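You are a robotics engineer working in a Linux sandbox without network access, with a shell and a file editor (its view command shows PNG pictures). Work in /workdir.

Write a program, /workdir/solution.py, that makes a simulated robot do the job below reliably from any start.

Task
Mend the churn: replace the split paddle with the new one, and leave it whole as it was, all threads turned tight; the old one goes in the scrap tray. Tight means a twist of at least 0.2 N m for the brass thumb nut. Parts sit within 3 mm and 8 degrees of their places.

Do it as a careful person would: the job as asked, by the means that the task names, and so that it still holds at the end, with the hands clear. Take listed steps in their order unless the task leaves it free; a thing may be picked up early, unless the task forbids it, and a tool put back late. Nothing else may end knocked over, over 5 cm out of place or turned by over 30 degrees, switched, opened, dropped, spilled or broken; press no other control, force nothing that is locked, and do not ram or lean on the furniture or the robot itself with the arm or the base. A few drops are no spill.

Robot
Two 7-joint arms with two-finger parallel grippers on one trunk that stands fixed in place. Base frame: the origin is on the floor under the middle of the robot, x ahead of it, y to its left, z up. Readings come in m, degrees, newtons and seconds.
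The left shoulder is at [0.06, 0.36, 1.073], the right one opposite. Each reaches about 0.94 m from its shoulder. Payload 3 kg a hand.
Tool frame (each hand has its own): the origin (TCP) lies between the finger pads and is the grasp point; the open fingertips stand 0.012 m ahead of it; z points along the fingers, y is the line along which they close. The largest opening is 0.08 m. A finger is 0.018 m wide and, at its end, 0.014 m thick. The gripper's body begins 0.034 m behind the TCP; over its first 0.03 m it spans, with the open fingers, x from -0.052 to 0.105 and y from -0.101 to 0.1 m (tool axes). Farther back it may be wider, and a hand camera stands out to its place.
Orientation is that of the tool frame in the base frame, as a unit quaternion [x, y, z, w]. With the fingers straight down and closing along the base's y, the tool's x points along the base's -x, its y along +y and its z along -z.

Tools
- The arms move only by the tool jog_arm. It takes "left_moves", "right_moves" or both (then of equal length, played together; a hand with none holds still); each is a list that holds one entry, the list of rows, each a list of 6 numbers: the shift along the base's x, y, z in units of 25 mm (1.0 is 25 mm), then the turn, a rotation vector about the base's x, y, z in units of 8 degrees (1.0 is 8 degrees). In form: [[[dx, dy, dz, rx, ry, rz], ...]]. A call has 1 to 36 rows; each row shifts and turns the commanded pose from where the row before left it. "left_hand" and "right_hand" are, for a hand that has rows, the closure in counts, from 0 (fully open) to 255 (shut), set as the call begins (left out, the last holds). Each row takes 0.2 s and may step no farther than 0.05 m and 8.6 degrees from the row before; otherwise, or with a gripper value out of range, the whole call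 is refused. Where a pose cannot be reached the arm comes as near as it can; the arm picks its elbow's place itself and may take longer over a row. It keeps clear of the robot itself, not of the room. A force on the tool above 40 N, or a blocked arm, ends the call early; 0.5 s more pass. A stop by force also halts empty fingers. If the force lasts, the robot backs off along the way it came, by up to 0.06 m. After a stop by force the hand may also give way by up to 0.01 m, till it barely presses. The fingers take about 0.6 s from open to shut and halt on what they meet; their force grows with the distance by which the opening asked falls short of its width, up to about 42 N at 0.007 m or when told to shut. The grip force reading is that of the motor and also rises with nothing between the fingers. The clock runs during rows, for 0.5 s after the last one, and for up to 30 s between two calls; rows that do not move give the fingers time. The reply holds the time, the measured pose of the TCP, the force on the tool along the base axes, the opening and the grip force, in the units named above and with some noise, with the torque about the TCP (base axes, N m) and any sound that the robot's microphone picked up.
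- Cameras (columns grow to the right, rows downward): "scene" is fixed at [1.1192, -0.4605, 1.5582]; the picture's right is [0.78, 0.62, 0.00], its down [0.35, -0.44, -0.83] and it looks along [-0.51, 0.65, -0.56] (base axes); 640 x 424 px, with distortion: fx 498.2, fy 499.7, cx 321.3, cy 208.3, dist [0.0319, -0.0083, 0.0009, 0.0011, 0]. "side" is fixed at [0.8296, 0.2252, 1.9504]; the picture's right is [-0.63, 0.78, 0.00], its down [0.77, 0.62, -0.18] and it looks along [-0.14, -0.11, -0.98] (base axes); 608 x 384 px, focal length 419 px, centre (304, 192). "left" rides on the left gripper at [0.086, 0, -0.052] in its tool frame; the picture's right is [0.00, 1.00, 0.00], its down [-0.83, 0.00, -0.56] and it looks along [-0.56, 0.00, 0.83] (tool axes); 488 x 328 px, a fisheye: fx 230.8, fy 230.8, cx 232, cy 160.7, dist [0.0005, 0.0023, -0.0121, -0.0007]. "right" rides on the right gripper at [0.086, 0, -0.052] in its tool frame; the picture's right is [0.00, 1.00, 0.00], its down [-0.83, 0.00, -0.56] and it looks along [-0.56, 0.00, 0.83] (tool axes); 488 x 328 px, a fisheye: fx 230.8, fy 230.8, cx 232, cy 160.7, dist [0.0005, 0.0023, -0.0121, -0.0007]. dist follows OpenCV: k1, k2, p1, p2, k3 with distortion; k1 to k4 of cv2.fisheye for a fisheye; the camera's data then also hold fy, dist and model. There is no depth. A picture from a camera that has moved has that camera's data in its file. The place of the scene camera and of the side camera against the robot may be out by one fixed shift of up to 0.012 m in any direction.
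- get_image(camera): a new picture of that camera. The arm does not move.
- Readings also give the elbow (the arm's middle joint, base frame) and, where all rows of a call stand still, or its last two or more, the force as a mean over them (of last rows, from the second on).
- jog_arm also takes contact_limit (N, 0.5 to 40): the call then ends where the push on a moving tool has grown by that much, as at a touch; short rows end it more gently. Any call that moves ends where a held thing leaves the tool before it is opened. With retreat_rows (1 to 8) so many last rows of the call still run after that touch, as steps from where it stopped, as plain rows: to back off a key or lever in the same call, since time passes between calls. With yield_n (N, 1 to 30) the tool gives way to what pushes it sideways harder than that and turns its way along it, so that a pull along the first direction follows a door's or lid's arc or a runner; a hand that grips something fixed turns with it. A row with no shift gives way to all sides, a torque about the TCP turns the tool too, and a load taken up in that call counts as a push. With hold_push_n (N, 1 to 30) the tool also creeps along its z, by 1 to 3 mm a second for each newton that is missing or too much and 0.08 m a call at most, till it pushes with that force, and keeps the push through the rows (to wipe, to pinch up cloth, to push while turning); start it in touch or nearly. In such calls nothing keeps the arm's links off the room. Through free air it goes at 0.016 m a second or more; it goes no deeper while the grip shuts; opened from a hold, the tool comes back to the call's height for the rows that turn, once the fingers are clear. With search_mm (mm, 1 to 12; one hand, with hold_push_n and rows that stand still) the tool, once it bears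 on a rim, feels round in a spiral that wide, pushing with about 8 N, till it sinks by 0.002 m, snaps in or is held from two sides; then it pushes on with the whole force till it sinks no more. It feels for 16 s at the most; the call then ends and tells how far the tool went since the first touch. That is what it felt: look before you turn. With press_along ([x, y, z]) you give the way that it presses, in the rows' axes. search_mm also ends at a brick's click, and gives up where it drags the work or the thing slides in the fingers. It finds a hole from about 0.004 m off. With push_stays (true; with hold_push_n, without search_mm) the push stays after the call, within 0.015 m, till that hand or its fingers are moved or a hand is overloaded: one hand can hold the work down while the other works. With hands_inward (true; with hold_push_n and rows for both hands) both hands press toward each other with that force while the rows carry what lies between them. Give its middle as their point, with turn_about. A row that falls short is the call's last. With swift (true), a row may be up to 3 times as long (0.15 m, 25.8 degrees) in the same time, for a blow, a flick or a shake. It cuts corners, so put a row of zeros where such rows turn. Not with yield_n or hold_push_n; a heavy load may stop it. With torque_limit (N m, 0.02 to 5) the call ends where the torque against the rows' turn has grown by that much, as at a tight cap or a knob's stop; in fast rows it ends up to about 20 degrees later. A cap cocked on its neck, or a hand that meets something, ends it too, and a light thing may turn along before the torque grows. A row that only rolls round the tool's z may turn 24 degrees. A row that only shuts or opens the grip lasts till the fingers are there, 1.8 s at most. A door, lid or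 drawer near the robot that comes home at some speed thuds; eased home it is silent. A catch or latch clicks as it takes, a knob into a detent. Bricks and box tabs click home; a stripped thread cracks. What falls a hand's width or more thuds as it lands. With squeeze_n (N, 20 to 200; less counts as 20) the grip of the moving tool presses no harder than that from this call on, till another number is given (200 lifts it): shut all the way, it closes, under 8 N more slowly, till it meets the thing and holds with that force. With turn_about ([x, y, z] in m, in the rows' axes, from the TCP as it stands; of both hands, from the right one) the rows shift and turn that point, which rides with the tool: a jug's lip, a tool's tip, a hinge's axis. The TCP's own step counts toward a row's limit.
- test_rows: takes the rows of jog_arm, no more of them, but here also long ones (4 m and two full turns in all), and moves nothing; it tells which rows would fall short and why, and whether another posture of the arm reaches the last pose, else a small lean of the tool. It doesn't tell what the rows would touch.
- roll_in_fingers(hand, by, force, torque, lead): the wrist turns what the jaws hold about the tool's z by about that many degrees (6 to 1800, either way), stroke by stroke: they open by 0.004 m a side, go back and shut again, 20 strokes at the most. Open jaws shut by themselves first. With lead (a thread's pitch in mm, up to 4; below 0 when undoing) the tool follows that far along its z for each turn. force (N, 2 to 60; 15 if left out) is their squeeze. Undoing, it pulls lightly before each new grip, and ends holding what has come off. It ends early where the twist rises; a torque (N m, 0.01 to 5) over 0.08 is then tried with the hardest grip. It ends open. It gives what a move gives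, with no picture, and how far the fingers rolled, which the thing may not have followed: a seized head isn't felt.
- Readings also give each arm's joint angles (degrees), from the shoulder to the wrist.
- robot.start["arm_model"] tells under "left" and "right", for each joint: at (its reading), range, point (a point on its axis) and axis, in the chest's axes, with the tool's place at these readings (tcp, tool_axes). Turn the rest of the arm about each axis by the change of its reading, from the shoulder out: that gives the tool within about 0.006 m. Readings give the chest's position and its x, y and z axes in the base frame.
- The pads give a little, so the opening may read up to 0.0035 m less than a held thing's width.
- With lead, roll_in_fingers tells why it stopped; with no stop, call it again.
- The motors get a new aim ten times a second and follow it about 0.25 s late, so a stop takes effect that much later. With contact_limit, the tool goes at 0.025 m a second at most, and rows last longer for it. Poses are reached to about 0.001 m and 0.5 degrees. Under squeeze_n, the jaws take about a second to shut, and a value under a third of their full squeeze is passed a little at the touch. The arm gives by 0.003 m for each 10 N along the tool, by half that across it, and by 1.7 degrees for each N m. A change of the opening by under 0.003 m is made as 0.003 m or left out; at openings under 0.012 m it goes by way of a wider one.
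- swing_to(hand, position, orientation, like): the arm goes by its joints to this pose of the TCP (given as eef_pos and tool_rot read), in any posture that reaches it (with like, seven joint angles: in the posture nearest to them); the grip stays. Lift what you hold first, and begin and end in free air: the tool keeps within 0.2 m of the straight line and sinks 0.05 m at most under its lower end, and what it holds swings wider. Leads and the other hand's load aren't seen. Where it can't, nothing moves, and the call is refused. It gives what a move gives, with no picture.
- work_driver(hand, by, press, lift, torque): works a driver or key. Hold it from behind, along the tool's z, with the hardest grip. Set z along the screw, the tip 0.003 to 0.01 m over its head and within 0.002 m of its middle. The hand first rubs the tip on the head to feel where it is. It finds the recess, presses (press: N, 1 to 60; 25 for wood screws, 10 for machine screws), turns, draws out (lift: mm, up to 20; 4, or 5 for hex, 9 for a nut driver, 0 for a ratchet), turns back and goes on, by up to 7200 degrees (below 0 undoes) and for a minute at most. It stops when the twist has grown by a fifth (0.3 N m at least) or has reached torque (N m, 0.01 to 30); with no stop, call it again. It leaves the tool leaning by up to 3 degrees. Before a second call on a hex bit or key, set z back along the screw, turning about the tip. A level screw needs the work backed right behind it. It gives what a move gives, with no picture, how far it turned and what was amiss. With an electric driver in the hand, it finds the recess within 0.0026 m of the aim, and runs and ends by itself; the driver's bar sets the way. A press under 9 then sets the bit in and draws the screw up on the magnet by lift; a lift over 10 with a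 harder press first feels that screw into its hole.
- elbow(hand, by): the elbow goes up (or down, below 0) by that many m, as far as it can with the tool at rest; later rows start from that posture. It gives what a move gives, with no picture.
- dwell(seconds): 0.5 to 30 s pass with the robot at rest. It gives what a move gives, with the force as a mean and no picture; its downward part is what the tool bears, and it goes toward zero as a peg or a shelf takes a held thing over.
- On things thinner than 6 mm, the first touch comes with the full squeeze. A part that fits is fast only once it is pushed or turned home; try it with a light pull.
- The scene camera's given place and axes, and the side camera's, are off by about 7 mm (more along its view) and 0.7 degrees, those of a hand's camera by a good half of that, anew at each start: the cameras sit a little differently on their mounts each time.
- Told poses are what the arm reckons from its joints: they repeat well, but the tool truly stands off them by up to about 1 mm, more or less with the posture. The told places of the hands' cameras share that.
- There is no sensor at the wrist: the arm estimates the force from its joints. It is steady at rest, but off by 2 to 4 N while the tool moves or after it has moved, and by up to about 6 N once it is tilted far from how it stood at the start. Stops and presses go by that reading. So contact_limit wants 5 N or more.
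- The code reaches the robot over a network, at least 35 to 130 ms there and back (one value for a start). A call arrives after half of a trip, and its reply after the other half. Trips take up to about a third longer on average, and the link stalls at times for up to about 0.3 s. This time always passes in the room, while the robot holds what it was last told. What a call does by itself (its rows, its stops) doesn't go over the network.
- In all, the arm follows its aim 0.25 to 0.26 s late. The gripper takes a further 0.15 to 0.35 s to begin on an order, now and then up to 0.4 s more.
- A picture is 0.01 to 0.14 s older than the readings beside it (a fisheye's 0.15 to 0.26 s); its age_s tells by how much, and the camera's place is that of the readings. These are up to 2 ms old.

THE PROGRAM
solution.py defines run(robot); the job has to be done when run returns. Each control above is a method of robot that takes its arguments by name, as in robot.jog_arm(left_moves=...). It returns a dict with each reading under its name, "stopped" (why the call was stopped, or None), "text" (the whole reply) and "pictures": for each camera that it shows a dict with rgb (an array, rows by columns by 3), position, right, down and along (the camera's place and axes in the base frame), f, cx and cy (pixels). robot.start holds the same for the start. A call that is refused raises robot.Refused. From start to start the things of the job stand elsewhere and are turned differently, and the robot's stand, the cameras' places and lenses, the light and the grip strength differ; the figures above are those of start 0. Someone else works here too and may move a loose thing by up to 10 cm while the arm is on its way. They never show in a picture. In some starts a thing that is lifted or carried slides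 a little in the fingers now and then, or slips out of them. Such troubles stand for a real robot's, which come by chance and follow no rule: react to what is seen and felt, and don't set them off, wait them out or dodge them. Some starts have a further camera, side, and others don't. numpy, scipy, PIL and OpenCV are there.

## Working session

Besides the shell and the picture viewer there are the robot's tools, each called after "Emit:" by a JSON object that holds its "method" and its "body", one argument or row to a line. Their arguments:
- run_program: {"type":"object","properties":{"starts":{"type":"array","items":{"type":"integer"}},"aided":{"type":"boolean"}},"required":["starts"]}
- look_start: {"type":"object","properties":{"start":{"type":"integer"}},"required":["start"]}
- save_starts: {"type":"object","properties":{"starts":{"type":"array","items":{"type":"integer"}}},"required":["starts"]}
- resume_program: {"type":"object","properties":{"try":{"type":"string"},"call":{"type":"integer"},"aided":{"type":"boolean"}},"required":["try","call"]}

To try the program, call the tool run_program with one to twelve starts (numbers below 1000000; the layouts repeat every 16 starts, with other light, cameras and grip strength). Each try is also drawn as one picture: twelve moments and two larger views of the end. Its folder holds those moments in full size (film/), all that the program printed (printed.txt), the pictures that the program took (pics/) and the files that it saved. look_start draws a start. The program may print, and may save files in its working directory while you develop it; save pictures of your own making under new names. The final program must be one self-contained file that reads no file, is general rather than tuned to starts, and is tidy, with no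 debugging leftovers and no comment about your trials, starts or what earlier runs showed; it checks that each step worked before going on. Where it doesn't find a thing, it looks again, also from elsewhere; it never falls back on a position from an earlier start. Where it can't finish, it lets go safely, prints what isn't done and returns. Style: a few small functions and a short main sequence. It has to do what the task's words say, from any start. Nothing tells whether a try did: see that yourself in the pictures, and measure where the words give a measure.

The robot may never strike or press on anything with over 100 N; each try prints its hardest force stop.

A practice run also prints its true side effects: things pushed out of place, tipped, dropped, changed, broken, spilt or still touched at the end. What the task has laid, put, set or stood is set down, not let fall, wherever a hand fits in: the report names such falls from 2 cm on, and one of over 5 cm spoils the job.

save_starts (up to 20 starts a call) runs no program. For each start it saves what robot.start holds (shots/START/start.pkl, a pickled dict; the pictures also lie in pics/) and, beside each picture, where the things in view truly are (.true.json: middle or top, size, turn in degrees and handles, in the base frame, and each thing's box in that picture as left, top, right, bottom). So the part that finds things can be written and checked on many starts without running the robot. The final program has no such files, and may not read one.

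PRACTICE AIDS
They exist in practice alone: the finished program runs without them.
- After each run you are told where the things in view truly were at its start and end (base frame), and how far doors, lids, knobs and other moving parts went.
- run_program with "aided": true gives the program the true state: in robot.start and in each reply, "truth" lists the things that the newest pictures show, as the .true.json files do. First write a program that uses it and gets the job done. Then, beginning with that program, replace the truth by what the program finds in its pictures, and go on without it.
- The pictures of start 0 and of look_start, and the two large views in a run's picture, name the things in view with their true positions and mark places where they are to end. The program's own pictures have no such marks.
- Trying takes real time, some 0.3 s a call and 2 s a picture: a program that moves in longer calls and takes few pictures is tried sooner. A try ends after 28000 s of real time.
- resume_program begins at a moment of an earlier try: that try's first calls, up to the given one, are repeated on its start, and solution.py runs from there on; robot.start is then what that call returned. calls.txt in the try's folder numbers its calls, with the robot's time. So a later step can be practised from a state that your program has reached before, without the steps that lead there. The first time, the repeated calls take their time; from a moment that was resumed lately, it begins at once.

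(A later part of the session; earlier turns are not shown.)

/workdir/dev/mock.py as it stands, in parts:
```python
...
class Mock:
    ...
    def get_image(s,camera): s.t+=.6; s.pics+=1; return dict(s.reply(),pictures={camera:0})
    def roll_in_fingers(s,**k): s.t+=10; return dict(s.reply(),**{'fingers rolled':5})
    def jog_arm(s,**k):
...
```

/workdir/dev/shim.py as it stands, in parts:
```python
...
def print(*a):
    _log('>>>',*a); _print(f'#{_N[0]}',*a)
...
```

```bash
cd /workdir; grep -v '^      | *$' runs/013_start1/log.txt | cut -c1-230 | sed -n '176,$p' | grep -E "torque_limit|>>>|roll|\|" | sed 's/left_hand/h/; s/right_hand/h/'; for s in 2 5 9 24; do echo == $s;  grep -E "torque_limit|>>>|roll" runs/013_start$s/log.txt | cut -c1-200 | sed -n '6,11p'; done; sed -n '160,175p' runs/013_start1/calls.txt | cut -c1-200
```

```text
#132 t221.7 L jog_ n13 d[-0.0,0.0,-1.0,0.0,-0.0,-294.0] {'torque_limit': 0.3} -> [729.6,150.1,1029.0,150.5,0.2,-0.5] F[0.9,2.3,2.3] T[0.18,0.07,0.0] w0.0276 q7 -181.2 
#138 t232.8 L jog_ n13 d[-0.0,0.0,-1.0,0.0,-0.0,-294.0] {'torque_limit': 0.3} -> [729.7,149.9,1027.8,150.1,0.2,-0.5] F[2.6,1.7,2.5] T[0.2,0.0,-0.01] w0.0276 q7 -181.3 
#144 t243.3 L jog_ n13 d[-0.0,0.0,-1.0,0.0,-0.0,-294.0] {'torque_limit': 0.3} -> [729.7,150.0,1027.0,-76.1,0.4,-0.3] F[0.6,-0.1,2.0] T[0.3,-0.11,-0.07] w0.0276 q7 -54.4 STOP stopped in row 8 (left hand): the torque grew by the amo
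#149 t255.8 L roll n0 d[0.0,0.0,0.0,0.0,0.0,0.0] {'hand': 'left','by': 90,'force': 20,'torque': 0.4,'lead': 1.25} -> [729.1,150.1,1028.5,-5.2,-0.2,0.0] F[-0.1,0.8,-0.5] T[0.11,0.03,0.09] w0.0427 q7 13.5 
      | fingers rolled: 90.0 | strokes: 2
#156 t266.9 L jog_ n13 d[0.0,0.0,-1.0,-0.0,-0.0,-294.0] {'torque_limit': 0.3} -> [729.3,150.3,1027.2,150.1,0.4,0.2] F[-0.5,-0.3,3.2] T[0.09,0.04,-0.04] w0.0276 q7 -181.6 
#162 t277.9 L jog_ n13 d[-0.0,0.0,-1.0,0.0,-0.0,-294.0] {'torque_limit': 0.3} -> [729.7,149.8,1026.1,150.1,0.4,0.0] F[-0.3,-0.8,5.0] T[0.31,0.0,0.04] w0.0276 q7 -181.4 
#168 t290.6 L jog_ n13 d[-0.0,0.0,-1.0,0.0,-0.0,-294.0] {'torque_limit': 0.3} -> [729.9,149.7,1024.5,150.2,0.3,0.1] F[0.2,-0.2,4.0] T[0.24,-0.04,-0.05] w0.0274 q7 -181.2 
#175 t300.7 L jog_ n13 d[0.0,0.0,-1.0,0.0,0.0,-294.0] {'torque_limit': 0.3} -> [729.9,149.9,1025.0,-7.5,0.2,-0.0] F[1.1,-0.4,0.1] T[0.24,-0.01,0.07] w0.0269 q7 11.2 STOP stopped in row 5 (left hand): the torque grew by the amount 
#180 t312.8 L roll n0 d[0.0,0.0,0.0,0.0,0.0,0.0] {'hand': 'left','by': 90,'force': 20,'torque': 0.4,'lead': 1.25} -> [729.4,150.0,1025.0,-5.3,-0.1,0.0] F[0.8,-0.9,0.6] T[0.31,0.14,-0.07] w0.0427 q7 13.4 
      | fingers rolled: 90.0 | strokes: 2
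#186 t321.4 L jog_ n13 d[-0.0,0.0,-1.0,0.0,-0.0,-294.0] {'torque_limit': 0.3} -> [729.8,149.9,1024.0,-65.7,0.2,0.0] F[0.4,-0.7,0.8] T[0.23,0.27,0.03] w0.0276 q7 -44.2 STOP stopped in row 8 (left hand): the torque grew by the amoun
#191 t334.1 L roll n0 d[0.0,0.0,0.0,0.0,0.0,0.0] {'hand': 'left','by': 90,'force': 20,'torque': 0.4,'lead': 1.25} -> [730.0,149.7,1025.7,-5.8,0.1,-0.0] F[-0.2,-0.2,-0.2] T[0.19,0.11,-0.01] w0.0425 q7 13.0 
      | fingers rolled: 90.0 | strokes: 2
#197 t343.6 L jog_ n13 d[-0.0,0.0,-1.0,0.0,-0.0,-294.0] {'torque_limit': 0.3} -> [728.5,150.3,1023.1,150.5,-0.1,0.0] F[1.1,1.7,1.9] T[0.11,0.23,-0.11] w0.0269 q7 -180.8 
#203 t356.6 L jog_ n13 d[-0.0,0.0,-0.4,0.0,-0.0,-294.0] {'torque_limit': 0.3} -> [728.7,150.4,1023.1,150.3,-0.2,0.1] F[-2.5,0.5,-0.1] T[0.34,0.18,0.04] w0.0269 q7 -181.0 
#209 t368.0 L jog_ n13 d[-0.0,0.0,0.0,0.0,-0.0,-294.0] {'torque_limit': 0.3} -> [729.3,149.1,1023.2,-130.8,0.0,0.0] F[-0.6,0.2,0.6] T[0.15,0.09,0.17] w0.0276 q7 -106.1 STOP stopped in row 11 (left hand): the torque grew by the amo
#214 t381.2 L roll n0 d[0.0,0.0,0.0,0.0,0.0,0.0] {'hand': 'left','by': 90,'force': 20,'torque': 0.4,'lead': 1.25} -> [729.5,150.0,1024.2,-5.3,0.2,-0.0] F[-0.4,1.6,0.4] T[0.0,-0.07,-0.17] w0.042 q7 13.4 
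      | fingers rolled: 90.0 | strokes: 2
#220 t391.9 L jog_ n13 d[-0.0,0.0,0.0,0.0,-0.0,-294.0] {'torque_limit': 0.3} -> [729.3,150.0,1023.2,150.2,-0.1,0.0] F[-0.6,3.9,0.8] T[0.18,-0.03,-0.07] w0.0271 q7 -181.0 
#226 t403.8 L jog_ n13 d[-0.0,0.0,0.0,0.0,-0.0,-294.0] {'torque_limit': 0.3} -> [728.9,150.2,1023.5,150.3,-0.2,0.1] F[2.2,2.2,0.0] T[0.22,0.08,0.05] w0.0271 q7 -181.0 
>>> Stopped: the thumb nut does not turn tight. Not done: tighten nut
== 2
#157 t262.6 L jog_ n13 d[0.0,-0.0,-1.0,0.0,-0.0,-294.0] {'torque_limit': 0.3} -> [679.3,50.0,1025.3,140.8,-0.0,-0.1] F[-4.1,2.2,4.1] T[0.02,-0.2,0.09] w0.027 q7 -180.3 
#164 t274.4 L jog_ n13 d[0.0,-0.0,-1.0,0.0,0.0,-294.0] {'torque_limit': 0.3} -> [680.1,49.5,1024.5,141.1,-0.0,-0.1] F[1.5,-0.5,4.8] T[0.04,0.08,-0.01] w0.0273 q7 -180.1 
#171 t286.7 L jog_ n13 d[0.0,0.0,-0.4,-0.0,0.0,-294.0] {'torque_limit': 0.3} -> [680.4,49.4,1024.3,141.2,0.2,-0.1] F[1.8,-2.7,2.0] T[0.1,0.29,-0.13] w0.0273 q7 -180.0 
#178 t299.3 L jog_ n13 d[0.0,0.0,0.0,0.0,0.0,-294.0] {'torque_limit': 0.3} -> [679.7,49.4,1023.1,-84.8,0.0,0.0] F[3.6,-4.8,0.5] T[0.2,0.26,0.15] w0.0276 q7 -52.8 STOP stopped in row 9 (left hand): the
#183 t314.1 L roll n0 d[0.0,0.0,0.0,0.0,0.0,0.0] {'hand': 'left','by': 90,'force': 20,'torque': 0.4,'lead': 1.25} -> [679.7,49.8,1024.8,-15.1,0.2,-0.0] F[1.2,-2.3,2.4] T[0.21,0.11,0.07] w0.042 q7 13.7
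      | fingers rolled: 90.0 | strokes: 2
== 5
#153 t259.8 L jog_ n13 d[0.0,0.0,-1.0,0.0,-0.0,-294.0] {'torque_limit': 0.3} -> [680.1,49.9,1026.2,141.5,0.2,-0.1] F[-0.3,-1.3,6.8] T[0.23,0.07,-0.01] w0.0277 q7 -180.3 
#160 t273.1 L jog_ n13 d[0.0,0.0,-1.0,-0.0,0.0,-294.0] {'torque_limit': 0.3} -> [679.4,50.3,1024.0,140.8,0.2,-0.1] F[-0.3,1.5,2.2] T[0.18,0.32,0.03] w0.027 q7 -180.6 
#167 t283.6 L jog_ n13 d[0.0,0.0,-0.4,-0.0,0.0,-294.0] {'torque_limit': 0.3} -> [680.3,49.5,1023.4,-59.6,0.4,0.0] F[-0.7,-1.9,1.1] T[0.34,-0.17,0.0] w0.0274 q7 -28.8 STOP stopped in row 7 (left hand):
#172 t297.3 L roll n0 d[0.0,0.0,0.0,0.0,0.0,0.0] {'hand': 'left','by': 90,'force': 20,'torque': 0.4,'lead': 1.25} -> [679.5,50.0,1025.7,-14.5,0.0,-0.0] F[-0.4,-1.5,0.5] T[0.21,-0.09,-0.08] w0.0425 q7 
      | fingers rolled: 90.0 | strokes: 2
#178 t308.9 L jog_ n13 d[0.0,-0.0,-0.4,0.0,0.0,-294.0] {'torque_limit': 0.3} -> [680.6,49.6,1024.8,141.7,0.0,-0.0] F[1.5,-1.5,-0.4] T[0.23,0.36,-0.02] w0.0277 q7 -179.6 
== 9
#163 t272.6 L jog_ n13 d[0.0,0.0,-1.0,0.0,0.0,-294.0] {'torque_limit': 0.3} -> [680.0,50.1,1030.2,-42.9,-0.2,0.2] F[0.8,-0.1,0.7] T[0.29,-0.12,0.25] w0.0276 q7 -12.7 STOP stopped in row 7 (left hand):
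#168 t284.9 L roll n0 d[0.0,0.0,0.0,0.0,0.0,0.0] {'hand': 'left','by': 90,'force': 20,'torque': 0.4,'lead': 1.25} -> [680.4,50.1,1029.3,-14.7,-0.1,-0.1] F[0.8,-1.4,-1.3] T[0.39,-0.05,-0.15] w0.0426 q7
      | fingers rolled: 90.0 | strokes: 2
#174 t293.6 L jog_ n13 d[0.0,0.0,-1.0,0.0,0.0,-294.0] {'torque_limit': 0.3} -> [679.5,50.8,1029.3,141.2,0.1,0.1] F[0.8,-0.5,2.9] T[0.4,0.01,-0.14] w0.0274 q7 -180.1 
#180 t304.1 L jog_ n13 d[0.0,0.0,-1.0,0.0,0.0,-294.0] {'torque_limit': 0.3} -> [679.6,50.4,1027.8,141.4,0.1,-0.1] F[1.0,-1.3,2.7] T[0.51,-0.12,0.01] w0.0277 q7 -179.9 
#186 t315.8 L jog_ n13 d[0.0,0.0,-1.0,0.0,0.0,-294.0] {'torque_limit': 0.3} -> [679.7,50.4,1026.5,141.7,0.4,0.1] F[0.0,-0.5,2.2] T[0.11,0.11,-0.04] w0.0276 q7 -179.7 
== 24
#152 t267.6 L jog_ n13 d[0.0,0.0,-1.0,0.0,0.0,-294.0] {'torque_limit': 0.3} -> [630.1,199.6,1025.2,151.6,0.1,-0.1] F[1.5,-1.0,4.6] T[0.02,0.16,-0.12] w0.027 q7 -189.3 
#160 t280.1 L jog_ n13 d[0.0,-0.0,-1.0,-0.0,-0.0,-294.0] {'torque_limit': 0.3} -> [629.6,200.0,1025.3,152.3,-0.0,-0.1] F[-3.8,-0.7,5.8] T[0.18,-0.1,0.06] w0.0274 q7 -188.6 
#167 t294.4 L jog_ n13 d[0.0,0.0,-0.4,-0.0,0.0,-294.0] {'torque_limit': 0.3} -> [629.7,200.0,1023.1,152.0,0.2,-0.1] F[-0.8,-0.5,1.7] T[-0.06,-0.07,-0.01] w0.0274 q7 -189.0 
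#175 t308.6 L jog_ n13 d[0.0,-0.0,0.0,-0.0,0.0,-294.0] {'torque_limit': 0.3} -> [629.9,199.9,1023.4,152.1,0.0,0.0] F[1.4,-1.5,-0.3] T[0.03,0.13,0.16] w0.0274 q7 -188.9 
#182 t318.3 L jog_ n13 d[0.0,-0.0,0.0,-0.0,0.0,-294.0] {'torque_limit': 0.3} -> [630.1,200.2,1023.5,47.5,0.2,-0.1] F[3.1,-0.4,-0.8] T[-0.13,0.08,0.1] w0.0274 q7 63.7 STOP stopped in row 3 (left hand):
#187 t340.8 L roll n0 d[0.0,0.0,0.0,0.0,0.0,0.0] {'hand': 'left','by': 90,'force': 20,'torque': 0.4,'lead': 1.25} -> [629.9,199.8,1024.1,36.3,0.4,-0.0] F[-0.4,-1.0,-0.2] T[-0.04,-0.15,0.03] w0.0414 q7
160 273.6 s jog_arm
161 274.4 s jog_arm
162 277.9 s jog_arm
163 279.5 s jog_arm
164 282.8 s jog_arm
165 283.6 s jog_arm
166 285.1 s jog_arm
167 285.9 s jog_arm
168 290.6 s jog_arm
169 291.6 s jog_arm
170 294.8 s jog_arm
171 295.5 s jog_arm
172 296.3 s jog_arm
173 297.9 s jog_arm
174 298.6 s jog_arm
175 300.7 s jog_arm
```

```bash
cd /workdir; for s in 0 3 4; do echo == $s; grep -v '^      | *$' runs/013_start$s/log.txt | sed -n '/=== scrap/,/>>>/p' | cut -c1-260 | sed 's/left_hand/h/; s/right_hand/h/' | grep -v truth | tail -7; grep places runs/013_start$s/log.txt | tail -1; done; echo == 9; sed -n '/=== park/,/=== tighten/p' runs/013_start9/log.txt | grep -E "find|STOP|===|>>>|hold_push" | cut -c1-200
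```

```text
== 0
      find_near scrap tray: [830.3, 339.6, 858.4, 61.7, 0.0, 0.0] support 0.84 cpu 0.1
#73 t132.2 L jog_ n1 d[-0.5,-1.2,-1.9,-0.1,0.4,-0.4] {} -> [800.5,337.9,937.4,1.3,0.1,-0.1] F[-0.9,0.3,0.1] T[-0.1,-0.1,-0.03] w0.006 q7 2.1 
#74 t133.0 L jog_ n1 d[-0.7,0.4,0.0,-0.0,0.2,0.1] {} -> [799.7,338.7,937.6,1.3,0.1,-0.1] F[-0.7,0.1,0.0] T[-0.08,-0.11,-0.02] w0.006 q7 2.0 
#75 t136.0 L jog_ n10 d[0.0,0.0,-47.1,0.0,0.0,0.0] {'contact_limit': 8} -> [799.4,338.7,895.4,1.3,0.1,-0.1] F[0.1,0.3,0.9] T[-0.12,0.12,0.15] w0.006 q7 1.9 STOP stopped in row 10 (left hand): the force on the tool changed by as much as was asked; the commanded
#76 t137.2 L jog_ n1 d[0.0,0.0,-4.9,0.0,-0.0,0.0] {'contact_limit': 8} -> [799.4,338.6,895.4,1.3,0.1,-0.1] F[0.4,0.3,0.7] T[-0.12,0.12,0.15] w0.006 q7 2.0 STOP stopped in row 1 (left hand): the force on the tool changed by as much as was asked; the commanded p
#77 t139.6 L jog_ n9 d[0.0,0.0,42.1,0.0,-0.0,-0.0] {'contact_limit': 20} -> [799.1,338.8,937.6,1.3,0.1,-0.1] F[-0.1,1.3,0.1] T[-0.26,0.03,-0.1] w0.006 q7 2.0 
>>> Stopped: the hand cannot bring the split paddle to its place. Not done: scrap old paddle, fit new paddle, seat nut, tighten nut
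   places {'churn': [730.3, 49.9, 861.2, 0.1, 0.0, 0.0], 'scrap tray': [830.9, 340.7, 858.4, 61.8, 0.0, 0.0], 'split paddle': [730.3, 49.9, 965.2, 0.1, 0.0, 0.0], 'new paddle': [771.0, -101.5, 860.6, 44.1, 0.0, 0.0], 'thumb nut': [695.5, 230.5, 861.5, 0.0, 0.0, 0.0]} mount [0.4, -1.3, -5.8, 0.0, 0.0, -0.2]
== 3
#75 t130.7 L jog_ n1 d[0.0,0.0,0.0,0.0,0.0,0.0] {'h': 108} -> [733.9,352.0,896.1,2.2,0.6,-0.2] F[-3.7,1.1,1.0] T[-0.24,-0.47,0.08] w0.046 q7 1.7 
#76 t131.9 L jog_ n3 d[0.0,0.0,45.0,0.0,-0.0,-0.0] {} -> [733.5,352.1,940.5,2.2,0.6,-0.2] F[-1.6,1.5,-1.3] T[-0.04,-0.13,0.08] w0.046 q7 1.9 
#77 t131.9 L get_ n0 d[0.0,0.0,0.0,0.0,0.0,0.0] {'camera': 'left'} -> [733.5,352.1,940.5,2.2,0.6,-0.2] F[-1.6,1.5,-1.3] T[-0.04,-0.13,0.08] w0.046 q7 1.9 
      find_near split paddle: [764.3, 353.3, 862.8, 1.9, 0.0, 0.0] support 0.75 cpu 0.2
   places {'churn': [680.0, 150.2, 860.4, -0.3, 0.0, 0.0], 'scrap tray': [763.6, 353.8, 859.1, 122.0, 0.0, 0.0], 'split paddle': [764.3, 353.3, 862.8, 1.9, 0.0, 0.0], 'new paddle': [816.0, 44.6, 859.1, 18.3, 0.0, 0.0], 'thumb nut': [660.7, 488.1, 860.0, 0.0, 0
===== fit_new_paddle
>>> Stopped: neither hand gets at the new paddle. Not done: fit new paddle, seat nut, tighten nut
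   places {'churn': [680.0, 150.2, 860.4, -0.3, 0.0, 0.0], 'scrap tray': [763.6, 353.8, 859.1, 122.0, 0.0, 0.0], 'split paddle': [764.3, 353.3, 862.8, 1.9, 0.0, 0.0], 'new paddle': [816.0, 44.6, 859.1, 18.3, 0.0, 0.0], 'thumb nut': [660.7, 488.1, 860.0, 0.0, 0.0, 0.0]} mount [0.4, 1.0, 0.7, -0.2, 0.1, 0.2]
== 4
#73 t128.4 L jog_ n1 d[0.0,0.0,0.0,0.0,0.0,0.0] {'squeeze_n': 200,'h': 255} -> [649.5,49.7,994.9,-0.9,0.0,-0.0] F[-1.1,1.2,0.9] T[-0.37,-0.2,0.08] w0.0059 q7 28.3 
#74 t131.9 L jog_ n14 d[0.0,0.0,70.0,0.0,0.0,0.0] {'contact_limit': 15} -> [649.0,49.8,1065.5,-1.0,0.0,-0.0] F[-0.9,-0.6,0.0] T[-0.05,-0.2,-0.12] w0.0059 q7 28.0 
#75 t135.1 L jog_ n13 d[15.9,194.4,-124.8,0.0,0.0,-3.0] {} -> [664.9,243.8,939.5,-3.8,0.2,-0.0] F[0.5,0.4,0.2] T[-0.16,0.07,0.08] w0.0059 q7 7.0 
#76 t135.1 L get_ n0 d[0.0,0.0,0.0,0.0,0.0,0.0] {'camera': 'left'} -> [664.9,243.8,939.5,-3.8,0.2,-0.0] F[0.5,0.4,0.2] T[-0.16,0.07,0.08] w0.0059 q7 7.0 
      find_in_hand split paddle: [688.8, 242.4, 912.7, -3.8, 16.3, 0.4] support 0.69 cpu 0.1
      find_near scrap tray: [696.9, 248.4, 858.2, 85.6, 0.0, 0.0] support 0.79 cpu 0.1
>>> Stopped: the hand cannot bring the split paddle to its place. Not done: scrap old paddle, fit new paddle, seat nut, tighten nut
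   places {'churn': [679.2, 49.1, 860.1, -0.6, 0.0, 0.0], 'scrap tray': [697.5, 243.3, 858.7, 86.6, 0.0, 0.0], 'split paddle': [679.2, 49.1, 964.1, -0.6, 0.0, 0.0], 'new paddle': [798.2, -189.1, 859.0, 22.6, 0.0, 0.0], 'thumb nut': [673.3, 416.9, 860.5, 0.0, 0.0, 0.0]} mount [-0.8, 1.5, 4.2, 0.1, 0.4, -0.2]
== 9
===== park_nut
      find_in_hand thumb nut: [659.4, 387.2, 890.0, 0.2, -0.1, 0.3] support 0.90 cpu 0.1
      find_near thumb nut: [660.3, 387.2, 861.1, 0.0, 0.0, 0.0] support 0.79 cpu 0.2
===== scrap_old_paddle
      find_near split paddle: [681.3, 49.9, 963.8, -0.2, 0.0, 0.0] support 0.81 cpu 0.1
      find_in_hand split paddle: [748.8, 225.8, 909.5, -6.6, -0.6, 0.4] support 0.80 cpu 0.1
      find_near scrap tray: [748.8, 230.3, 857.5, 83.2, 0.0, 0.0] support 0.75 cpu 0.1
#77 t130.9 L jog_ n10 d[0.0,0.0,-47.3,0.0,0.0,-0.0] {'contact_limit': 8} -> [719.0,234.8,895.6,-6.8,0.3,-0.1] F[-0.2,0.0,0.7] T[0.29,-0.07,-0.01] w0.006 q7 4.1 STOP stopped in row 10 (left hand): the 
#78 t132.1 L jog_ n2 d[0.0,0.0,-5.0,0.0,0.0,-0.0] {'contact_limit': 8} -> [719.2,234.7,895.6,-6.8,0.5,-0.0] F[1.0,0.5,0.2] T[0.25,0.07,-0.07] w0.006 q7 4.2 STOP stopped in row 2 (left hand): the force
      find_in_hand split paddle: [748.4, 230.1, 906.7, -6.8, 0.0, 0.4] support 0.79 cpu 0.1
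      find_near scrap tray: [747.2, 230.2, 858.3, 83.3, 0.0, 0.0] support 0.79 cpu 0.1
#85 t140.8 L jog_ n10 d[0.0,0.0,-46.9,0.0,-0.0,-0.0] {'contact_limit': 8} -> [716.7,233.7,895.7,-6.7,0.6,-0.1] F[-0.7,-0.8,0.2] T[0.34,-0.11,0.11] w0.006 q7 4.2 STOP stopped in row 10 (left hand): the
#86 t141.9 L jog_ n1 d[0.0,0.0,-4.4,0.0,0.0,-0.0] {'contact_limit': 8} -> [717.6,233.4,895.5,-6.7,0.6,-0.1] F[-0.9,-1.8,1.0] T[0.43,-0.14,0.07] w0.006 q7 4.3 STOP stopped in row 1 (left hand): the for
      find_in_hand split paddle: [746.7, 230.4, 907.7, -6.6, 0.1, 0.2] support 0.78 cpu 0.1
      find_near scrap tray: [748.2, 229.5, 858.5, 82.6, 0.0, 0.0] support 0.64 cpu 0.1
#94 t151.5 L jog_ n10 d[0.0,0.0,-46.6,0.0,0.0,0.0] {'contact_limit': 8} -> [719.4,233.2,895.5,-7.3,0.7,-0.2] F[-0.4,-1.2,-0.6] T[0.4,-0.03,0.02] w0.006 q7 3.7 STOP stopped in row 10 (left hand): the f
      find_near split paddle: [748.4, 229.7, 863.5, -7.5, 0.0, 0.0] support 0.70 cpu 0.1
===== fit_new_paddle
      find_near new paddle: [850.4, -30.0, 857.4, 79.4, 0.0, 0.0] support 0.73 cpu 0.1
      find_in_hand new paddle: [677.4, 51.7, 1038.8, -0.1, -5.8, 0.4] support 0.57 cpu 0.1
      find_near churn: [679.5, 49.1, 859.8, -0.1, 0.0, 0.0] support 0.83 cpu 0.1
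#109 t179.3 R jog_ n15 d[0.0,0.0,-71.8,0.0,0.0,0.0] {'contact_limit': 8} -> [653.4,49.8,1050.1,0.1,-22.5,-0.7] F[-1.6,0.2,-0.5] T[-0.14,-0.34,-0.1] w0.006 q7 37.2 STOP stopped in row 5 (right hand): t
#110 t180.3 R jog_ n12 d[0.0,0.0,-58.4,-0.0,0.0,0.0] {'contact_limit': 8} -> [653.7,49.5,1050.3,0.1,-22.4,-0.7] F[-2.1,-0.1,1.1] T[-0.26,-0.35,-0.09] w0.006 q7 37.3 STOP stopped in row 3 (right hand):
#111 t188.3 R jog_ n2 d[0.0,0.0,0.0,0.0,0.0,0.0] {'hold_push_n': 7,'search_mm': 4,'press_along': [0,0,-1]} -> [648.7,49.6,993.7,-0.7,-27.6,1.1] F[-1.1,0.3,0.2] T[-0.12,-0.29,-0.05] w0.006 q7 42.1 STOP
      find_near new paddle: [680.0, 49.7, 964.4, -0.2, 0.0, 0.0] support 0.82 cpu 0.1
===== seat_nut
      find_near thumb nut: [660.6, 387.2, 861.0, 0.0, 0.0, 0.0] support 0.81 cpu 0.1
      find_in_hand thumb nut: [678.4, 51.6, 1037.9, -0.6, -0.8, -0.1] support 0.89 cpu 0.2
#129 t217.2 L jog_ n5 d[0.0,0.0,-21.7,0.0,0.0,0.0] {'contact_limit': 8} -> [679.8,50.2,1032.2,-0.4,1.4,-0.6] F[0.5,-2.2,1.1] T[0.45,-0.02,0.03] w0.0273 q7 27.2 STOP stopped in row 5 (left hand): the f
      find_near thumb nut: [679.0, 50.5, 1015.8, -0.2, 0.0, 0.0] support 0.83 cpu 0.1
===== tighten_nut
```

```bash
cd /workdir; sed -n '/^#182 /,$p' runs/013_start24/log.txt | grep -E -A1 "torque_limit| roll |>>>" | grep -v '^--' | grep -v "hand': 134" | cut -c1-330; for s in 1 2 5 9 24; do grep truth runs/013_start$s/log.txt | tail -1 | cut -c1-130; grep -h -i -E "sound|crack|click|thud" runs/013_start$s/log.txt | cut -c1-200; done; ls runs/013_start1 runs/013_start1/film; grep -n -i "roll" runs/00[2-7]*/printed.txt | cut -c1-300 | head -20
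```

```text
#182 t318.3 L jog_ n13 d[0.0,-0.0,0.0,-0.0,0.0,-294.0] {'torque_limit': 0.3} -> [630.1,200.2,1023.5,47.5,0.2,-0.1] F[3.1,-0.4,-0.8] T[-0.13,0.08,0.1] w0.0274 q7 63.7 STOP stopped in row 3 (left hand): the torque grew by the amount asked; the commanded pose is now the measured one
#187 t340.8 L roll n0 d[0.0,0.0,0.0,0.0,0.0,0.0] {'hand': 'left','by': 90,'force': 20,'torque': 0.4,'lead': 1.25} -> [629.9,199.8,1024.1,36.3,0.4,-0.0] F[-0.4,-1.0,-0.2] T[-0.04,-0.15,0.03] w0.0414 q7 52.2 
      | fingers rolled: 90.0 | strokes: 2
#193 t348.4 L jog_ n13 d[0.0,-0.0,0.0,0.0,-0.0,-294.0] {'torque_limit': 0.3} -> [628.9,199.7,1023.1,17.5,0.0,0.0] F[0.5,-1.1,0.1] T[0.06,0.04,0.06] w0.0274 q7 34.0 STOP stopped in row 5 (left hand): the torque grew by the amount asked; the commanded pose is now the measured one
#198 t361.9 L roll n0 d[0.0,0.0,0.0,0.0,0.0,0.0] {'hand': 'left','by': 90,'force': 20,'torque': 0.4,'lead': 1.25} -> [630.4,199.7,1024.4,-3.8,0.4,0.4] F[2.0,-0.7,0.4] T[0.1,0.1,0.18] w0.0422 q7 13.1 
      | fingers rolled: 90.0 | strokes: 2
#205 t370.4 L jog_ n13 d[0.0,0.0,0.0,-0.0,-0.0,-294.0] {'torque_limit': 0.3} -> [629.4,199.5,1023.3,18.6,0.0,0.0] F[0.7,-0.4,-0.4] T[-0.03,0.0,0.33] w0.0274 q7 35.0 STOP stopped in row 5 (left hand): the torque grew by the amount asked; the commanded pose is now the measured one
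#210 t383.9 L roll n0 d[0.0,0.0,0.0,0.0,0.0,0.0] {'hand': 'left','by': 90,'force': 20,'torque': 0.4,'lead': 1.25} -> [629.3,200.1,1024.1,-3.9,-0.3,-0.7] F[-0.7,-1.2,0.1] T[0.04,-0.12,0.08] w0.0422 q7 12.2 
      | fingers rolled: 90.0 | strokes: 2
#216 t395.2 L jog_ n13 d[0.0,-0.0,0.0,0.0,-0.0,-294.0] {'torque_limit': 0.3} -> [629.8,199.8,1023.0,152.2,0.1,-0.0] F[-0.2,-1.0,-1.8] T[-0.11,-0.13,-0.11] w0.0274 q7 -188.7 
#222 t403.9 L jog_ n13 d[0.0,-0.0,0.0,0.0,-0.0,-294.0] {'torque_limit': 0.3} -> [629.7,199.4,1023.4,72.4,0.1,0.1] F[0.6,-0.5,0.3] T[-0.08,-0.05,0.05] w0.0278 q7 88.3 STOP stopped in row 2 (left hand): the torque grew by the amount asked; the commanded pose is now the measured one
#227 t416.2 L roll n0 d[0.0,0.0,0.0,0.0,0.0,0.0] {'hand': 'left','by': 90,'force': 20,'torque': 0.4,'lead': 1.25} -> [630.3,199.7,1025.3,-3.9,-0.3,0.2] F[1.9,0.6,0.3] T[-0.23,0.12,-0.01] w0.0418 q7 13.0 
      | fingers rolled: 90.0 | strokes: 2
>>> Stopped: the thumb nut does not turn tight. Not done: tighten nut
#229 t418.5 L jog_ n1 d[0.0,0.0,0.0,0.0,0.0,0.0] {'left_hand': 108} -> [630.3,199.7,1025.3,-3.9,-0.3,0.2] F[1.9,0.6,0.3] T[-0.23,0.13,0.0] w0.0459 q7 13.0 
      truth {'new paddle': ([0.73, 0.15, 0.986], -180.0, 0), 'thumb nut': ([0.73, 0.15, 1.024], 15.0, 0), 'split paddle': ([0.784,
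      truth {'new paddle': ([0.68, 0.05, 0.986], -91.0, 0), 'thumb nut': ([0.68, 0.05, 1.024], 27.0, 0), 'split paddle': ([0.816, 
      truth {'new paddle': ([0.68, 0.05, 0.986], 0.0, 0), 'thumb nut': ([0.68, 0.05, 1.024], 75.0, 0), 'split paddle': ([0.761, 0.
      truth {'new paddle': ([0.68, 0.05, 0.986], -90.0, 0), 'thumb nut': ([0.68, 0.05, 1.024], 23.0, 0), 'split paddle': ([0.748, 
      truth {'new paddle': ([0.63, 0.2, 0.986], 0.0, 0), 'thumb nut': ([0.63, 0.2, 1.024], 10.0, 0), 'split paddle': ([0.651, 0.38
runs/013_start1:
calls.txt
film
film.png
log.pkl
log.txt
pics
printed.txt
solution.py

runs/013_start1/film:
00_0s.png
01_29s.png
02_46s.png
03_68s.png
04_91s.png
05_114s.png
06_137s.png
07_181s.png
08_227s.png
09_286s.png
10_335s.png
11_414s.png
runs/003_start0/printed.txt:5:roll t 53.4 [0.7308 0.0497 1.0247] rv [-0.11  0.34 -0.34] F [0.9 0.3 0.4] T [-0.02  0.13  0.  ] w 0.0428 gf 0.0 stop None
runs/003_start0/printed.txt:6:fingers rolled: -360.0
runs/003_start0/printed.txt:9:roll t 88.1 [0.7306 0.0497 1.0259] rv [-0.46  0.57 -0.11] F [-0.1 -0.5  0.9] T [-0.01  0.06 -0.04] w 0.0418 gf 0.1 stop None
runs/003_start0/printed.txt:10:fingers rolled: -360.0
runs/003_start0/printed.txt:13:roll t 122.9 [0.7301 0.0499 1.0261] rv [-0.8   0.    0.34] F [-0.7 -0.5  0.3] T [ 0.06 -0.03  0.03] w 0.0419 gf 0.1 stop None
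runs/003_start0/printed.txt:14:fingers rolled: -360.0
runs/003_start0/printed.txt:17:roll t 157.2 [0.7306 0.0499 1.0271] rv [-0.8   0.11  0.46] F [ 0.6 -0.4  0.5] T [ 0.01  0.08 -0.04] w 0.0419 gf 0.0 stop None
runs/003_start0/printed.txt:18:fingers rolled: -360.0
runs/003_start0/printed.txt:21:roll t 191.6 [0.7306 0.0501 1.0286] rv [-0.92 -0.11  0.34] F [-0.3 -0.3  1. ] T [-0.07 -0.03 -0.03] w 0.0419 gf 0.1 stop None
runs/003_start0/printed.txt:22:fingers rolled: -360.0
runs/003_start0/printed.txt:25:roll t 226.2 [0.7304 0.05   1.03  ] rv [-0.57 -0.23  0.34] F [-0.1 -0.9  0.6] T [ 0.08 -0.05 -0.02] w 0.0418 gf 0.0 stop None
runs/003_start0/printed.txt:26:fingers rolled: -360.0
runs/004_start0/printed.txt:1:roll t 245.4 [0.7298 0.0496 1.0353] rv [-0.62  0.25 80.83] F [-0.7  0.2 -1.5] T [ 0.1  -0.03 -0.12] w 0.0268 gf 25.7 stop it has come off its thread and is still held
runs/004_start0/printed.txt:2:fingers rolled: -260.0
```

```bash
cd /workdir; tail -8 runs/013_start1/calls.txt; cat > solution.py <<'E'
import numpy as np
from scipy.spatial.transform import Rotation
def run(robot):
    def yaw(r): return Rotation.from_matrix(Rotation.from_quat(r['left_tool_rot']).as_matrix()@np.diag([-1,1,-1])).as_euler('ZYX',degrees=True)[0]
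    out=open('log.txt','w')
    def show(tag,r):
        ex=[l for l in r['text'].split('\n') if l.strip() and not l.startswith(('right_','chest','left_','time','left joints','right joints','stopped'))]
        print(tag,'t%.1f'%r['time'],'yaw %.1f'%yaw(r),'z',r['left_eef_pos'][2],'F',r['left_force'],'T',r['left_ft_torque'],'w',r['left_gripper_width'],'gf',r['left_gripper_force'],r['stopped'],ex,file=out); out.flush(); return r
    def turn(a,n=1,**k): return robot.jog_arm(left_moves=[[[0,0,0,0,0,a/8/n]]*n+[[0]*6]*0],**k)
    def truth():
        t=[t for t in robot.get_image(camera='left')['truth'] if 'nut' in t['name']]; print('   truth',t,file=out)
    print(robot.start['text'],file=out)
    show('open',turn(0,left_hand=134))
    show('back',turn(200,10)); truth()
    for sq in(20,30,200):
        show('grip%d'%sq,turn(0,left_hand=255,squeeze_n=sq)); show('still',turn(0,3))
        for i in range(8): show(' step',turn(-2))
        show(' step',turn(-10,2)); show(' step',turn(-10,2))
        show('open',turn(0,left_hand=134)); truth()
    show('grip',turn(0,left_hand=255,squeeze_n=200))
    for i in range(8): show(' undo',turn(2))
    show('open',turn(0,left_hand=134)); truth()
    show('roll',robot.roll_in_fingers(hand='left',by=60,force=20,torque=0.3,lead=1.25)); truth()
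    show('roll',robot.roll_in_fingers(hand='left',by=60,force=40,torque=0.3,lead=1.25)); truth()
    show('roll',robot.roll_in_fingers(hand='left',by=60,force=15,torque=0.25)); truth()
E
```

```text
223 397.0 s jog_arm
224 398.6 s jog_arm
225 399.4 s jog_arm
226 403.8 s jog_arm
227 404.9 s jog_arm
228 406.1 s jog_arm
229 407.1 s jog_arm
230 414.0 s jog_arm
```

Emit:
{"method": "resume_program", "body": {
  "try": "013_start1",
  "call": 203,
  "aided": true
}}

```text
start 1: the program ran to its end; ended at 441 s after 62 calls; force stops 0; side effects: none; picture: runs/014_start1/film.png
truly, at the start (base frame, m): new paddle middle [0.755, 0.025, 0.882], turned -69.0 degrees; brass thumb nut middle [0.73, 0.15, 1.017], turned -90.0 degrees; split paddle middle [0.73, 0.15, 0.986], turned -90.0 degrees; scrap tray top [0.784, 0.35, 0.864], turned -79.0 degrees; scrap tray middle [0.784, 0.35, 0.871], turned -79.0 degrees
truly, at the end (base frame, m): new paddle middle [0.73, 0.15, 0.986], turned -180.0 degrees; brass thumb nut middle [0.73, 0.15, 1.017], turned 13.0 degrees; split paddle middle [0.784, 0.35, 0.886], turned -79.0 degrees; scrap tray top [0.784, 0.35, 0.864], turned -79.0 degrees; scrap tray middle [0.784, 0.35, 0.871], turned -79.0 degrees; keeper tray middle [0.835, 0.37, 0.723], slid to 0.0001 (shut 0.0, open 0.27); ripening tomato tray middle [0.835, -0.07, 0.723], slid to 0.0 (shut 0.0, open 0.27)
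truly, parts that move: ripening tomato tray slides from 0 (shut) to 270 (open) mm: 0 at the start, 0 to 0 on the way, 0 at the end; keeper tray slides from 0 (shut) to 270 (open) mm: 0.1 at the start, 0.1 to 0.1 on the way, 0.1 at the end; pippin tray slides from 0 (shut) to 270 (open) mm: 0 at the start, 0 to 0 on the way, 0 at the end; pearmain tray slides from 0 (shut) to 270 (open) mm: 0 at the start, 0 to 0 on the way, 0 at the end; winter lemon tray slides from 0 (shut) to 270 (open) mm: 0 at the start, 0 to 0 on the way, 0 at the end; early quince tray slides from 0 (shut) to 270 (open) mm: 0 at the start, 0 to 0 on the way, 0 at the end
```

```bash
cd /workdir; cut -c1-260 runs/014_start1/log.txt | sed 's/ None \[\]//'
```

```text
time: 356.6
left_eef_pos: [0.7286, 0.1505, 1.0231]
left_tool_rot: [0.967, -0.256, -0.002, 0.0]
left_force: [-2.5, 0.5, -0.1]
left_ft_torque: [0.34, 0.18, 0.04]
left_gripper_width: 0.0269
left_gripper_force: 17.8
left_joint angles: [-9.6, 34.6, 35.7, 83.0, -20.7, 69.3, -181.0]
left_elbow: [0.299, 0.3519, 1.2949]
right_eef_pos: [0.4188, -0.4202, 1.2487]
right_tool_rot: [-0.002, 1.0, 0.002, 0.001]
right_force: [-0.2, 0.7, -0.4]
right_ft_torque: [-0.03, -0.02, -0.08]
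right_gripper_width: 0.0461
right_gripper_force: 0.1
right_joint angles: [56.3, -52.2, -39.3, 123.0, -30.4, 100.1, 23.5]
right_elbow: [-0.0131, -0.564, 1.317]
left joints allow a turn about the tool's z of: [30.0, -320.0]
chest position: [-0.0001, -0.0001, 1.0731]
chest axes: [[1.0, 0.0, 0.0001], [0.0, 1.0, -0.0001], [-0.0001, 0.0001, 1.0]]
open t357.7 yaw 150.8 z 1.023 F [0.0, -0.9, -1.2] T [0.37, 0.18, 0.09] w 0.0379 gf 0.0
back t360.3 yaw -8.9 z 1.0227 F [0.1, 0.8, 0.0] T [0.07, 0.02, -0.09] w 0.0379 gf 0.0
   truth [{'name': 'brass thumb nut', 'centre': [0.73, 0.15, 1.017], 'size': [0.028, 0.028, 0.018], 'yaw': 14.0, 'tilt': 0, 'foot_top_z': [1.008, 1.026]}]
grip20 t362.0 yaw -9.2 z 1.0228 F [0.6, 0.8, -0.4] T [0.11, 0.11, 0.02] w 0.0276 gf 17.4
still t363.2 yaw -9.2 z 1.0228 F [0.5, 0.9, -0.4] T [0.02, 0.1, 0.02] w 0.0276 gf 16.9
 step t363.9 yaw -11.1 z 1.0228 F [0.7, 0.6, -0.4] T [0.23, 0.06, 0.15] w 0.0276 gf 17.5
 step t364.7 yaw -12.9 z 1.0228 F [0.4, -0.4, 0.5] T [0.12, -0.04, 0.19] w 0.0276 gf 17.8
 step t365.5 yaw -14.9 z 1.0228 F [0.0, -0.6, -0.4] T [0.08, 0.08, 0.29] w 0.0276 gf 17.7
 step t366.3 yaw -17.1 z 1.0228 F [0.2, -0.5, -0.5] T [0.22, 0.11, 0.27] w 0.0276 gf 18.5
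 step t367.0 yaw -19.3 z 1.0228 F [0.5, -0.3, -0.7] T [0.12, 0.2, 0.14] w 0.0276 gf 17.9
 step t367.8 yaw -21.3 z 1.0228 F [0.6, 1.1, 0.3] T [-0.05, 0.31, 0.0] w 0.0276 gf 17.4
 step t368.6 yaw -23.1 z 1.0228 F [0.4, 0.2, 0.1] T [0.16, 0.15, 0.0] w 0.0276 gf 17.3
 step t369.3 yaw -25.4 z 1.0228 F [0.1, 0.2, 0.8] T [0.1, 0.11, -0.08] w 0.0274 gf 16.3
 step t370.8 yaw -34.7 z 1.0229 F [1.4, 2.1, -0.6] T [0.28, 0.03, 0.13] w 0.0271 gf 21.9
 step t372.3 yaw -45.0 z 1.023 F [1.5, 1.8, -1.2] T [0.23, 0.18, 0.2] w 0.0276 gf 21.0
open t373.4 yaw -45.0 z 1.023 F [-0.2, -0.1, -0.8] T [0.2, 0.15, 0.1] w 0.0377 gf 0.0
   truth [{'name': 'brass thumb nut', 'centre': [0.73, 0.15, 1.017], 'size': [0.028, 0.028, 0.018], 'yaw': 14.0, 'tilt': 0, 'foot_top_z': [1.008, 1.026]}]
grip30 t375.4 yaw -45.2 z 1.0228 F [2.6, 1.9, -0.2] T [0.2, 0.1, 0.1] w 0.0276 gf 26.0
still t376.5 yaw -45.2 z 1.0228 F [2.1, 2.3, -0.1] T [-0.01, 0.28, 0.11] w 0.0276 gf 26.3
 step t377.3 yaw -46.9 z 1.0228 F [2.3, 2.2, -0.5] T [0.04, 0.31, 0.14] w 0.0276 gf 27.1
 step t378.0 yaw -48.9 z 1.0229 F [2.8, 2.3, -0.6] T [0.04, 0.2, 0.2] w 0.0276 gf 26.7
 step t378.8 yaw -51.1 z 1.023 F [3.3, 1.9, -0.7] T [0.1, 0.24, 0.15] w 0.0276 gf 26.5
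 step t379.6 yaw -53.2 z 1.023 F [2.2, 3.1, 0.2] T [-0.12, 0.11, -0.07] w 0.0274 gf 25.6
 step t380.3 yaw -55.2 z 1.023 F [1.9, 2.5, -0.7] T [0.09, -0.08, 0.03] w 0.0271 gf 25.4
 step t381.1 yaw -57.2 z 1.023 F [1.9, 2.4, -0.4] T [0.15, -0.15, 0.02] w 0.0271 gf 24.6
 step t381.8 yaw -59.2 z 1.023 F [1.4, 3.2, 0.1] T [0.12, 0.01, 0.01] w 0.0269 gf 24.0
 step t382.6 yaw -61.0 z 1.023 F [2.5, 2.5, 0.4] T [0.21, -0.03, 0.18] w 0.0269 gf 23.3
 step t383.6 yaw -70.6 z 1.0233 F [2.4, 1.7, 0.2] T [0.24, 0.05, 0.39] w 0.0276 gf 26.3
 step t384.5 yaw -81.0 z 1.0233 F [6.0, 1.3, -0.1] T [0.21, 0.3, 0.05] w 0.0276 gf 26.4
open t385.9 yaw -81.1 z 1.023 F [0.7, 0.5, -0.6] T [0.23, 0.16, 0.04] w 0.0384 gf 0.2
   truth [{'name': 'brass thumb nut', 'centre': [0.73, 0.15, 1.017], 'size': [0.028, 0.028, 0.018], 'yaw': 14.0, 'tilt': 0, 'foot_top_z': [1.008, 1.026]}]
grip200 t387.1 yaw -81.1 z 1.023 F [-0.9, 0.9, -0.1] T [0.27, -0.15, -0.03] w 0.0274 gf 44.2
still t388.3 yaw -81.2 z 1.023 F [2.4, 0.4, -0.7] T [0.17, 0.45, 0.03] w 0.0274 gf 44.4
 step t389.1 yaw -83.0 z 1.023 F [6.1, 0.1, -0.5] T [0.2, 0.27, 0.14] w 0.0271 gf 44.3
 step t389.8 yaw -84.9 z 1.023 F [6.0, 0.2, -0.3] T [0.23, 0.18, 0.18] w 0.0271 gf 43.5
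 step t390.6 yaw -87.2 z 1.0231 F [5.6, 1.5, -0.1] T [0.19, 0.09, 0.1] w 0.0269 gf 43.9
 step t391.4 yaw -89.1 z 1.0231 F [3.6, 2.1, -0.2] T [0.19, 0.19, -0.06] w 0.0266 gf 43.7
 step t392.1 yaw -91.0 z 1.0231 F [5.9, 0.7, -0.4] T [0.23, 0.12, 0.29] w 0.0266 gf 43.9
 step t392.9 yaw -92.3 z 1.0231 F [2.7, 2.9, -0.7] T [0.27, -0.12, 0.33] w 0.0266 gf 43.7
 step t393.6 yaw -94.3 z 1.0231 F [4.9, 1.0, -0.2] T [0.26, 0.37, 0.44] w 0.0266 gf 43.6
 step t394.4 yaw -96.0 z 1.0231 F [3.3, 2.4, 0.1] T [0.37, 0.41, 0.4] w 0.0269 gf 44.0
 step t395.4 yaw -106.7 z 1.0231 F [5.7, 1.0, 0.2] T [0.31, 0.28, 0.24] w 0.0274 gf 44.7
 step t396.3 yaw -117.1 z 1.0232 F [5.0, -0.7, 0.2] T [0.16, -0.18, 0.04] w 0.0269 gf 43.5
open t397.9 yaw -117.2 z 1.0232 F [-0.2, 0.8, 0.3] T [0.17, -0.11, 0.02] w 0.0379 gf 0.0
   truth [{'name': 'brass thumb nut', 'centre': [0.73, 0.15, 1.017], 'size': [0.028, 0.028, 0.018], 'yaw': 13.0, 'tilt': 0, 'foot_top_z': [1.008, 1.026]}]
grip t398.9 yaw -117.3 z 1.0233 F [1.3, 0.0, 0.3] T [0.16, -0.23, -0.02] w 0.0269 gf 44.3
 undo t399.7 yaw -116.1 z 1.0233 F [6.1, -0.3, 0.1] T [0.15, -0.21, -0.24] w 0.0269 gf 43.8
 undo t400.4 yaw -114.0 z 1.0234 F [4.6, -0.9, 1.3] T [0.36, 0.04, -0.28] w 0.0271 gf 43.8
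 undo t401.2 yaw -112.0 z 1.0233 F [1.8, -0.6, 2.3] T [0.29, -0.11, -0.38] w 0.0271 gf 43.8
 undo t402.0 yaw -110.1 z 1.0232 F [3.4, -0.9, 0.1] T [0.27, 0.18, -0.27] w 0.0274 gf 43.7
 undo t402.8 yaw -107.8 z 1.0232 F [1.5, -0.8, -0.1] T [0.14, -0.19, -0.21] w 0.0274 gf 43.7
 undo t403.5 yaw -105.8 z 1.0232 F [1.6, -2.8, 0.6] T [0.19, -0.07, -0.12] w 0.0274 gf 43.8
 undo t404.3 yaw -103.8 z 1.0232 F [4.9, -2.0, 0.6] T [0.3, 0.04, -0.08] w 0.0274 gf 44.1
 undo t405.0 yaw -101.6 z 1.0232 F [5.2, -2.9, 0.0] T [0.32, -0.08, -0.06] w 0.0274 gf 44.5
open t406.4 yaw -101.4 z 1.0232 F [0.6, -0.8, -0.3] T [0.41, 0.04, 0.11] w 0.0384 gf 0.0
   truth [{'name': 'brass thumb nut', 'centre': [0.73, 0.15, 1.017], 'size': [0.028, 0.028, 0.018], 'yaw': 15.0, 'tilt': 0, 'foot_top_z': [1.008, 1.026]}]
roll t414.7 yaw -161.2 z 1.0234 F [0.5, -0.1, -0.4] T [0.08, 0.13, -0.06] w 0.0427 gf 0.0 None ['fingers rolled: 60.0', 'strokes: 1']
   truth [{'name': 'brass thumb nut', 'centre': [0.73, 0.15, 1.017], 'size': [0.028, 0.028, 0.018], 'yaw': 14.0, 'tilt': 0, 'foot_top_z': [1.008, 1.026]}]
roll t427.9 yaw 178.3 z 1.0236 F [0.6, 0.4, 0.5] T [0.22, 0.07, 0.03] w 0.0427 gf 0.1 the twist at the wrist rose to the torque asked for ['fingers rolled: 21.0', 'strokes: 2']
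   truth [{'name': 'brass thumb nut', 'centre': [0.73, 0.15, 1.017], 'size': [0.028, 0.028, 0.018], 'yaw': 13.0, 'tilt': 0, 'foot_top_z': [1.008, 1.026]}]
roll t441.0 yaw 176.4 z 1.0236 F [0.6, -0.1, 0.1] T [0.24, -0.02, 0.06] w 0.042 gf 0.1 the twist at the wrist rose to the torque asked for ['fingers rolled: 2.0', 'strokes: 2']
   truth [{'name': 'brass thumb nut', 'centre': [0.73, 0.15, 1.017], 'size': [0.028, 0.028, 0.018], 'yaw': 13.0, 'tilt': 0, 'foot_top_z': [1.008, 1.026]}]
```

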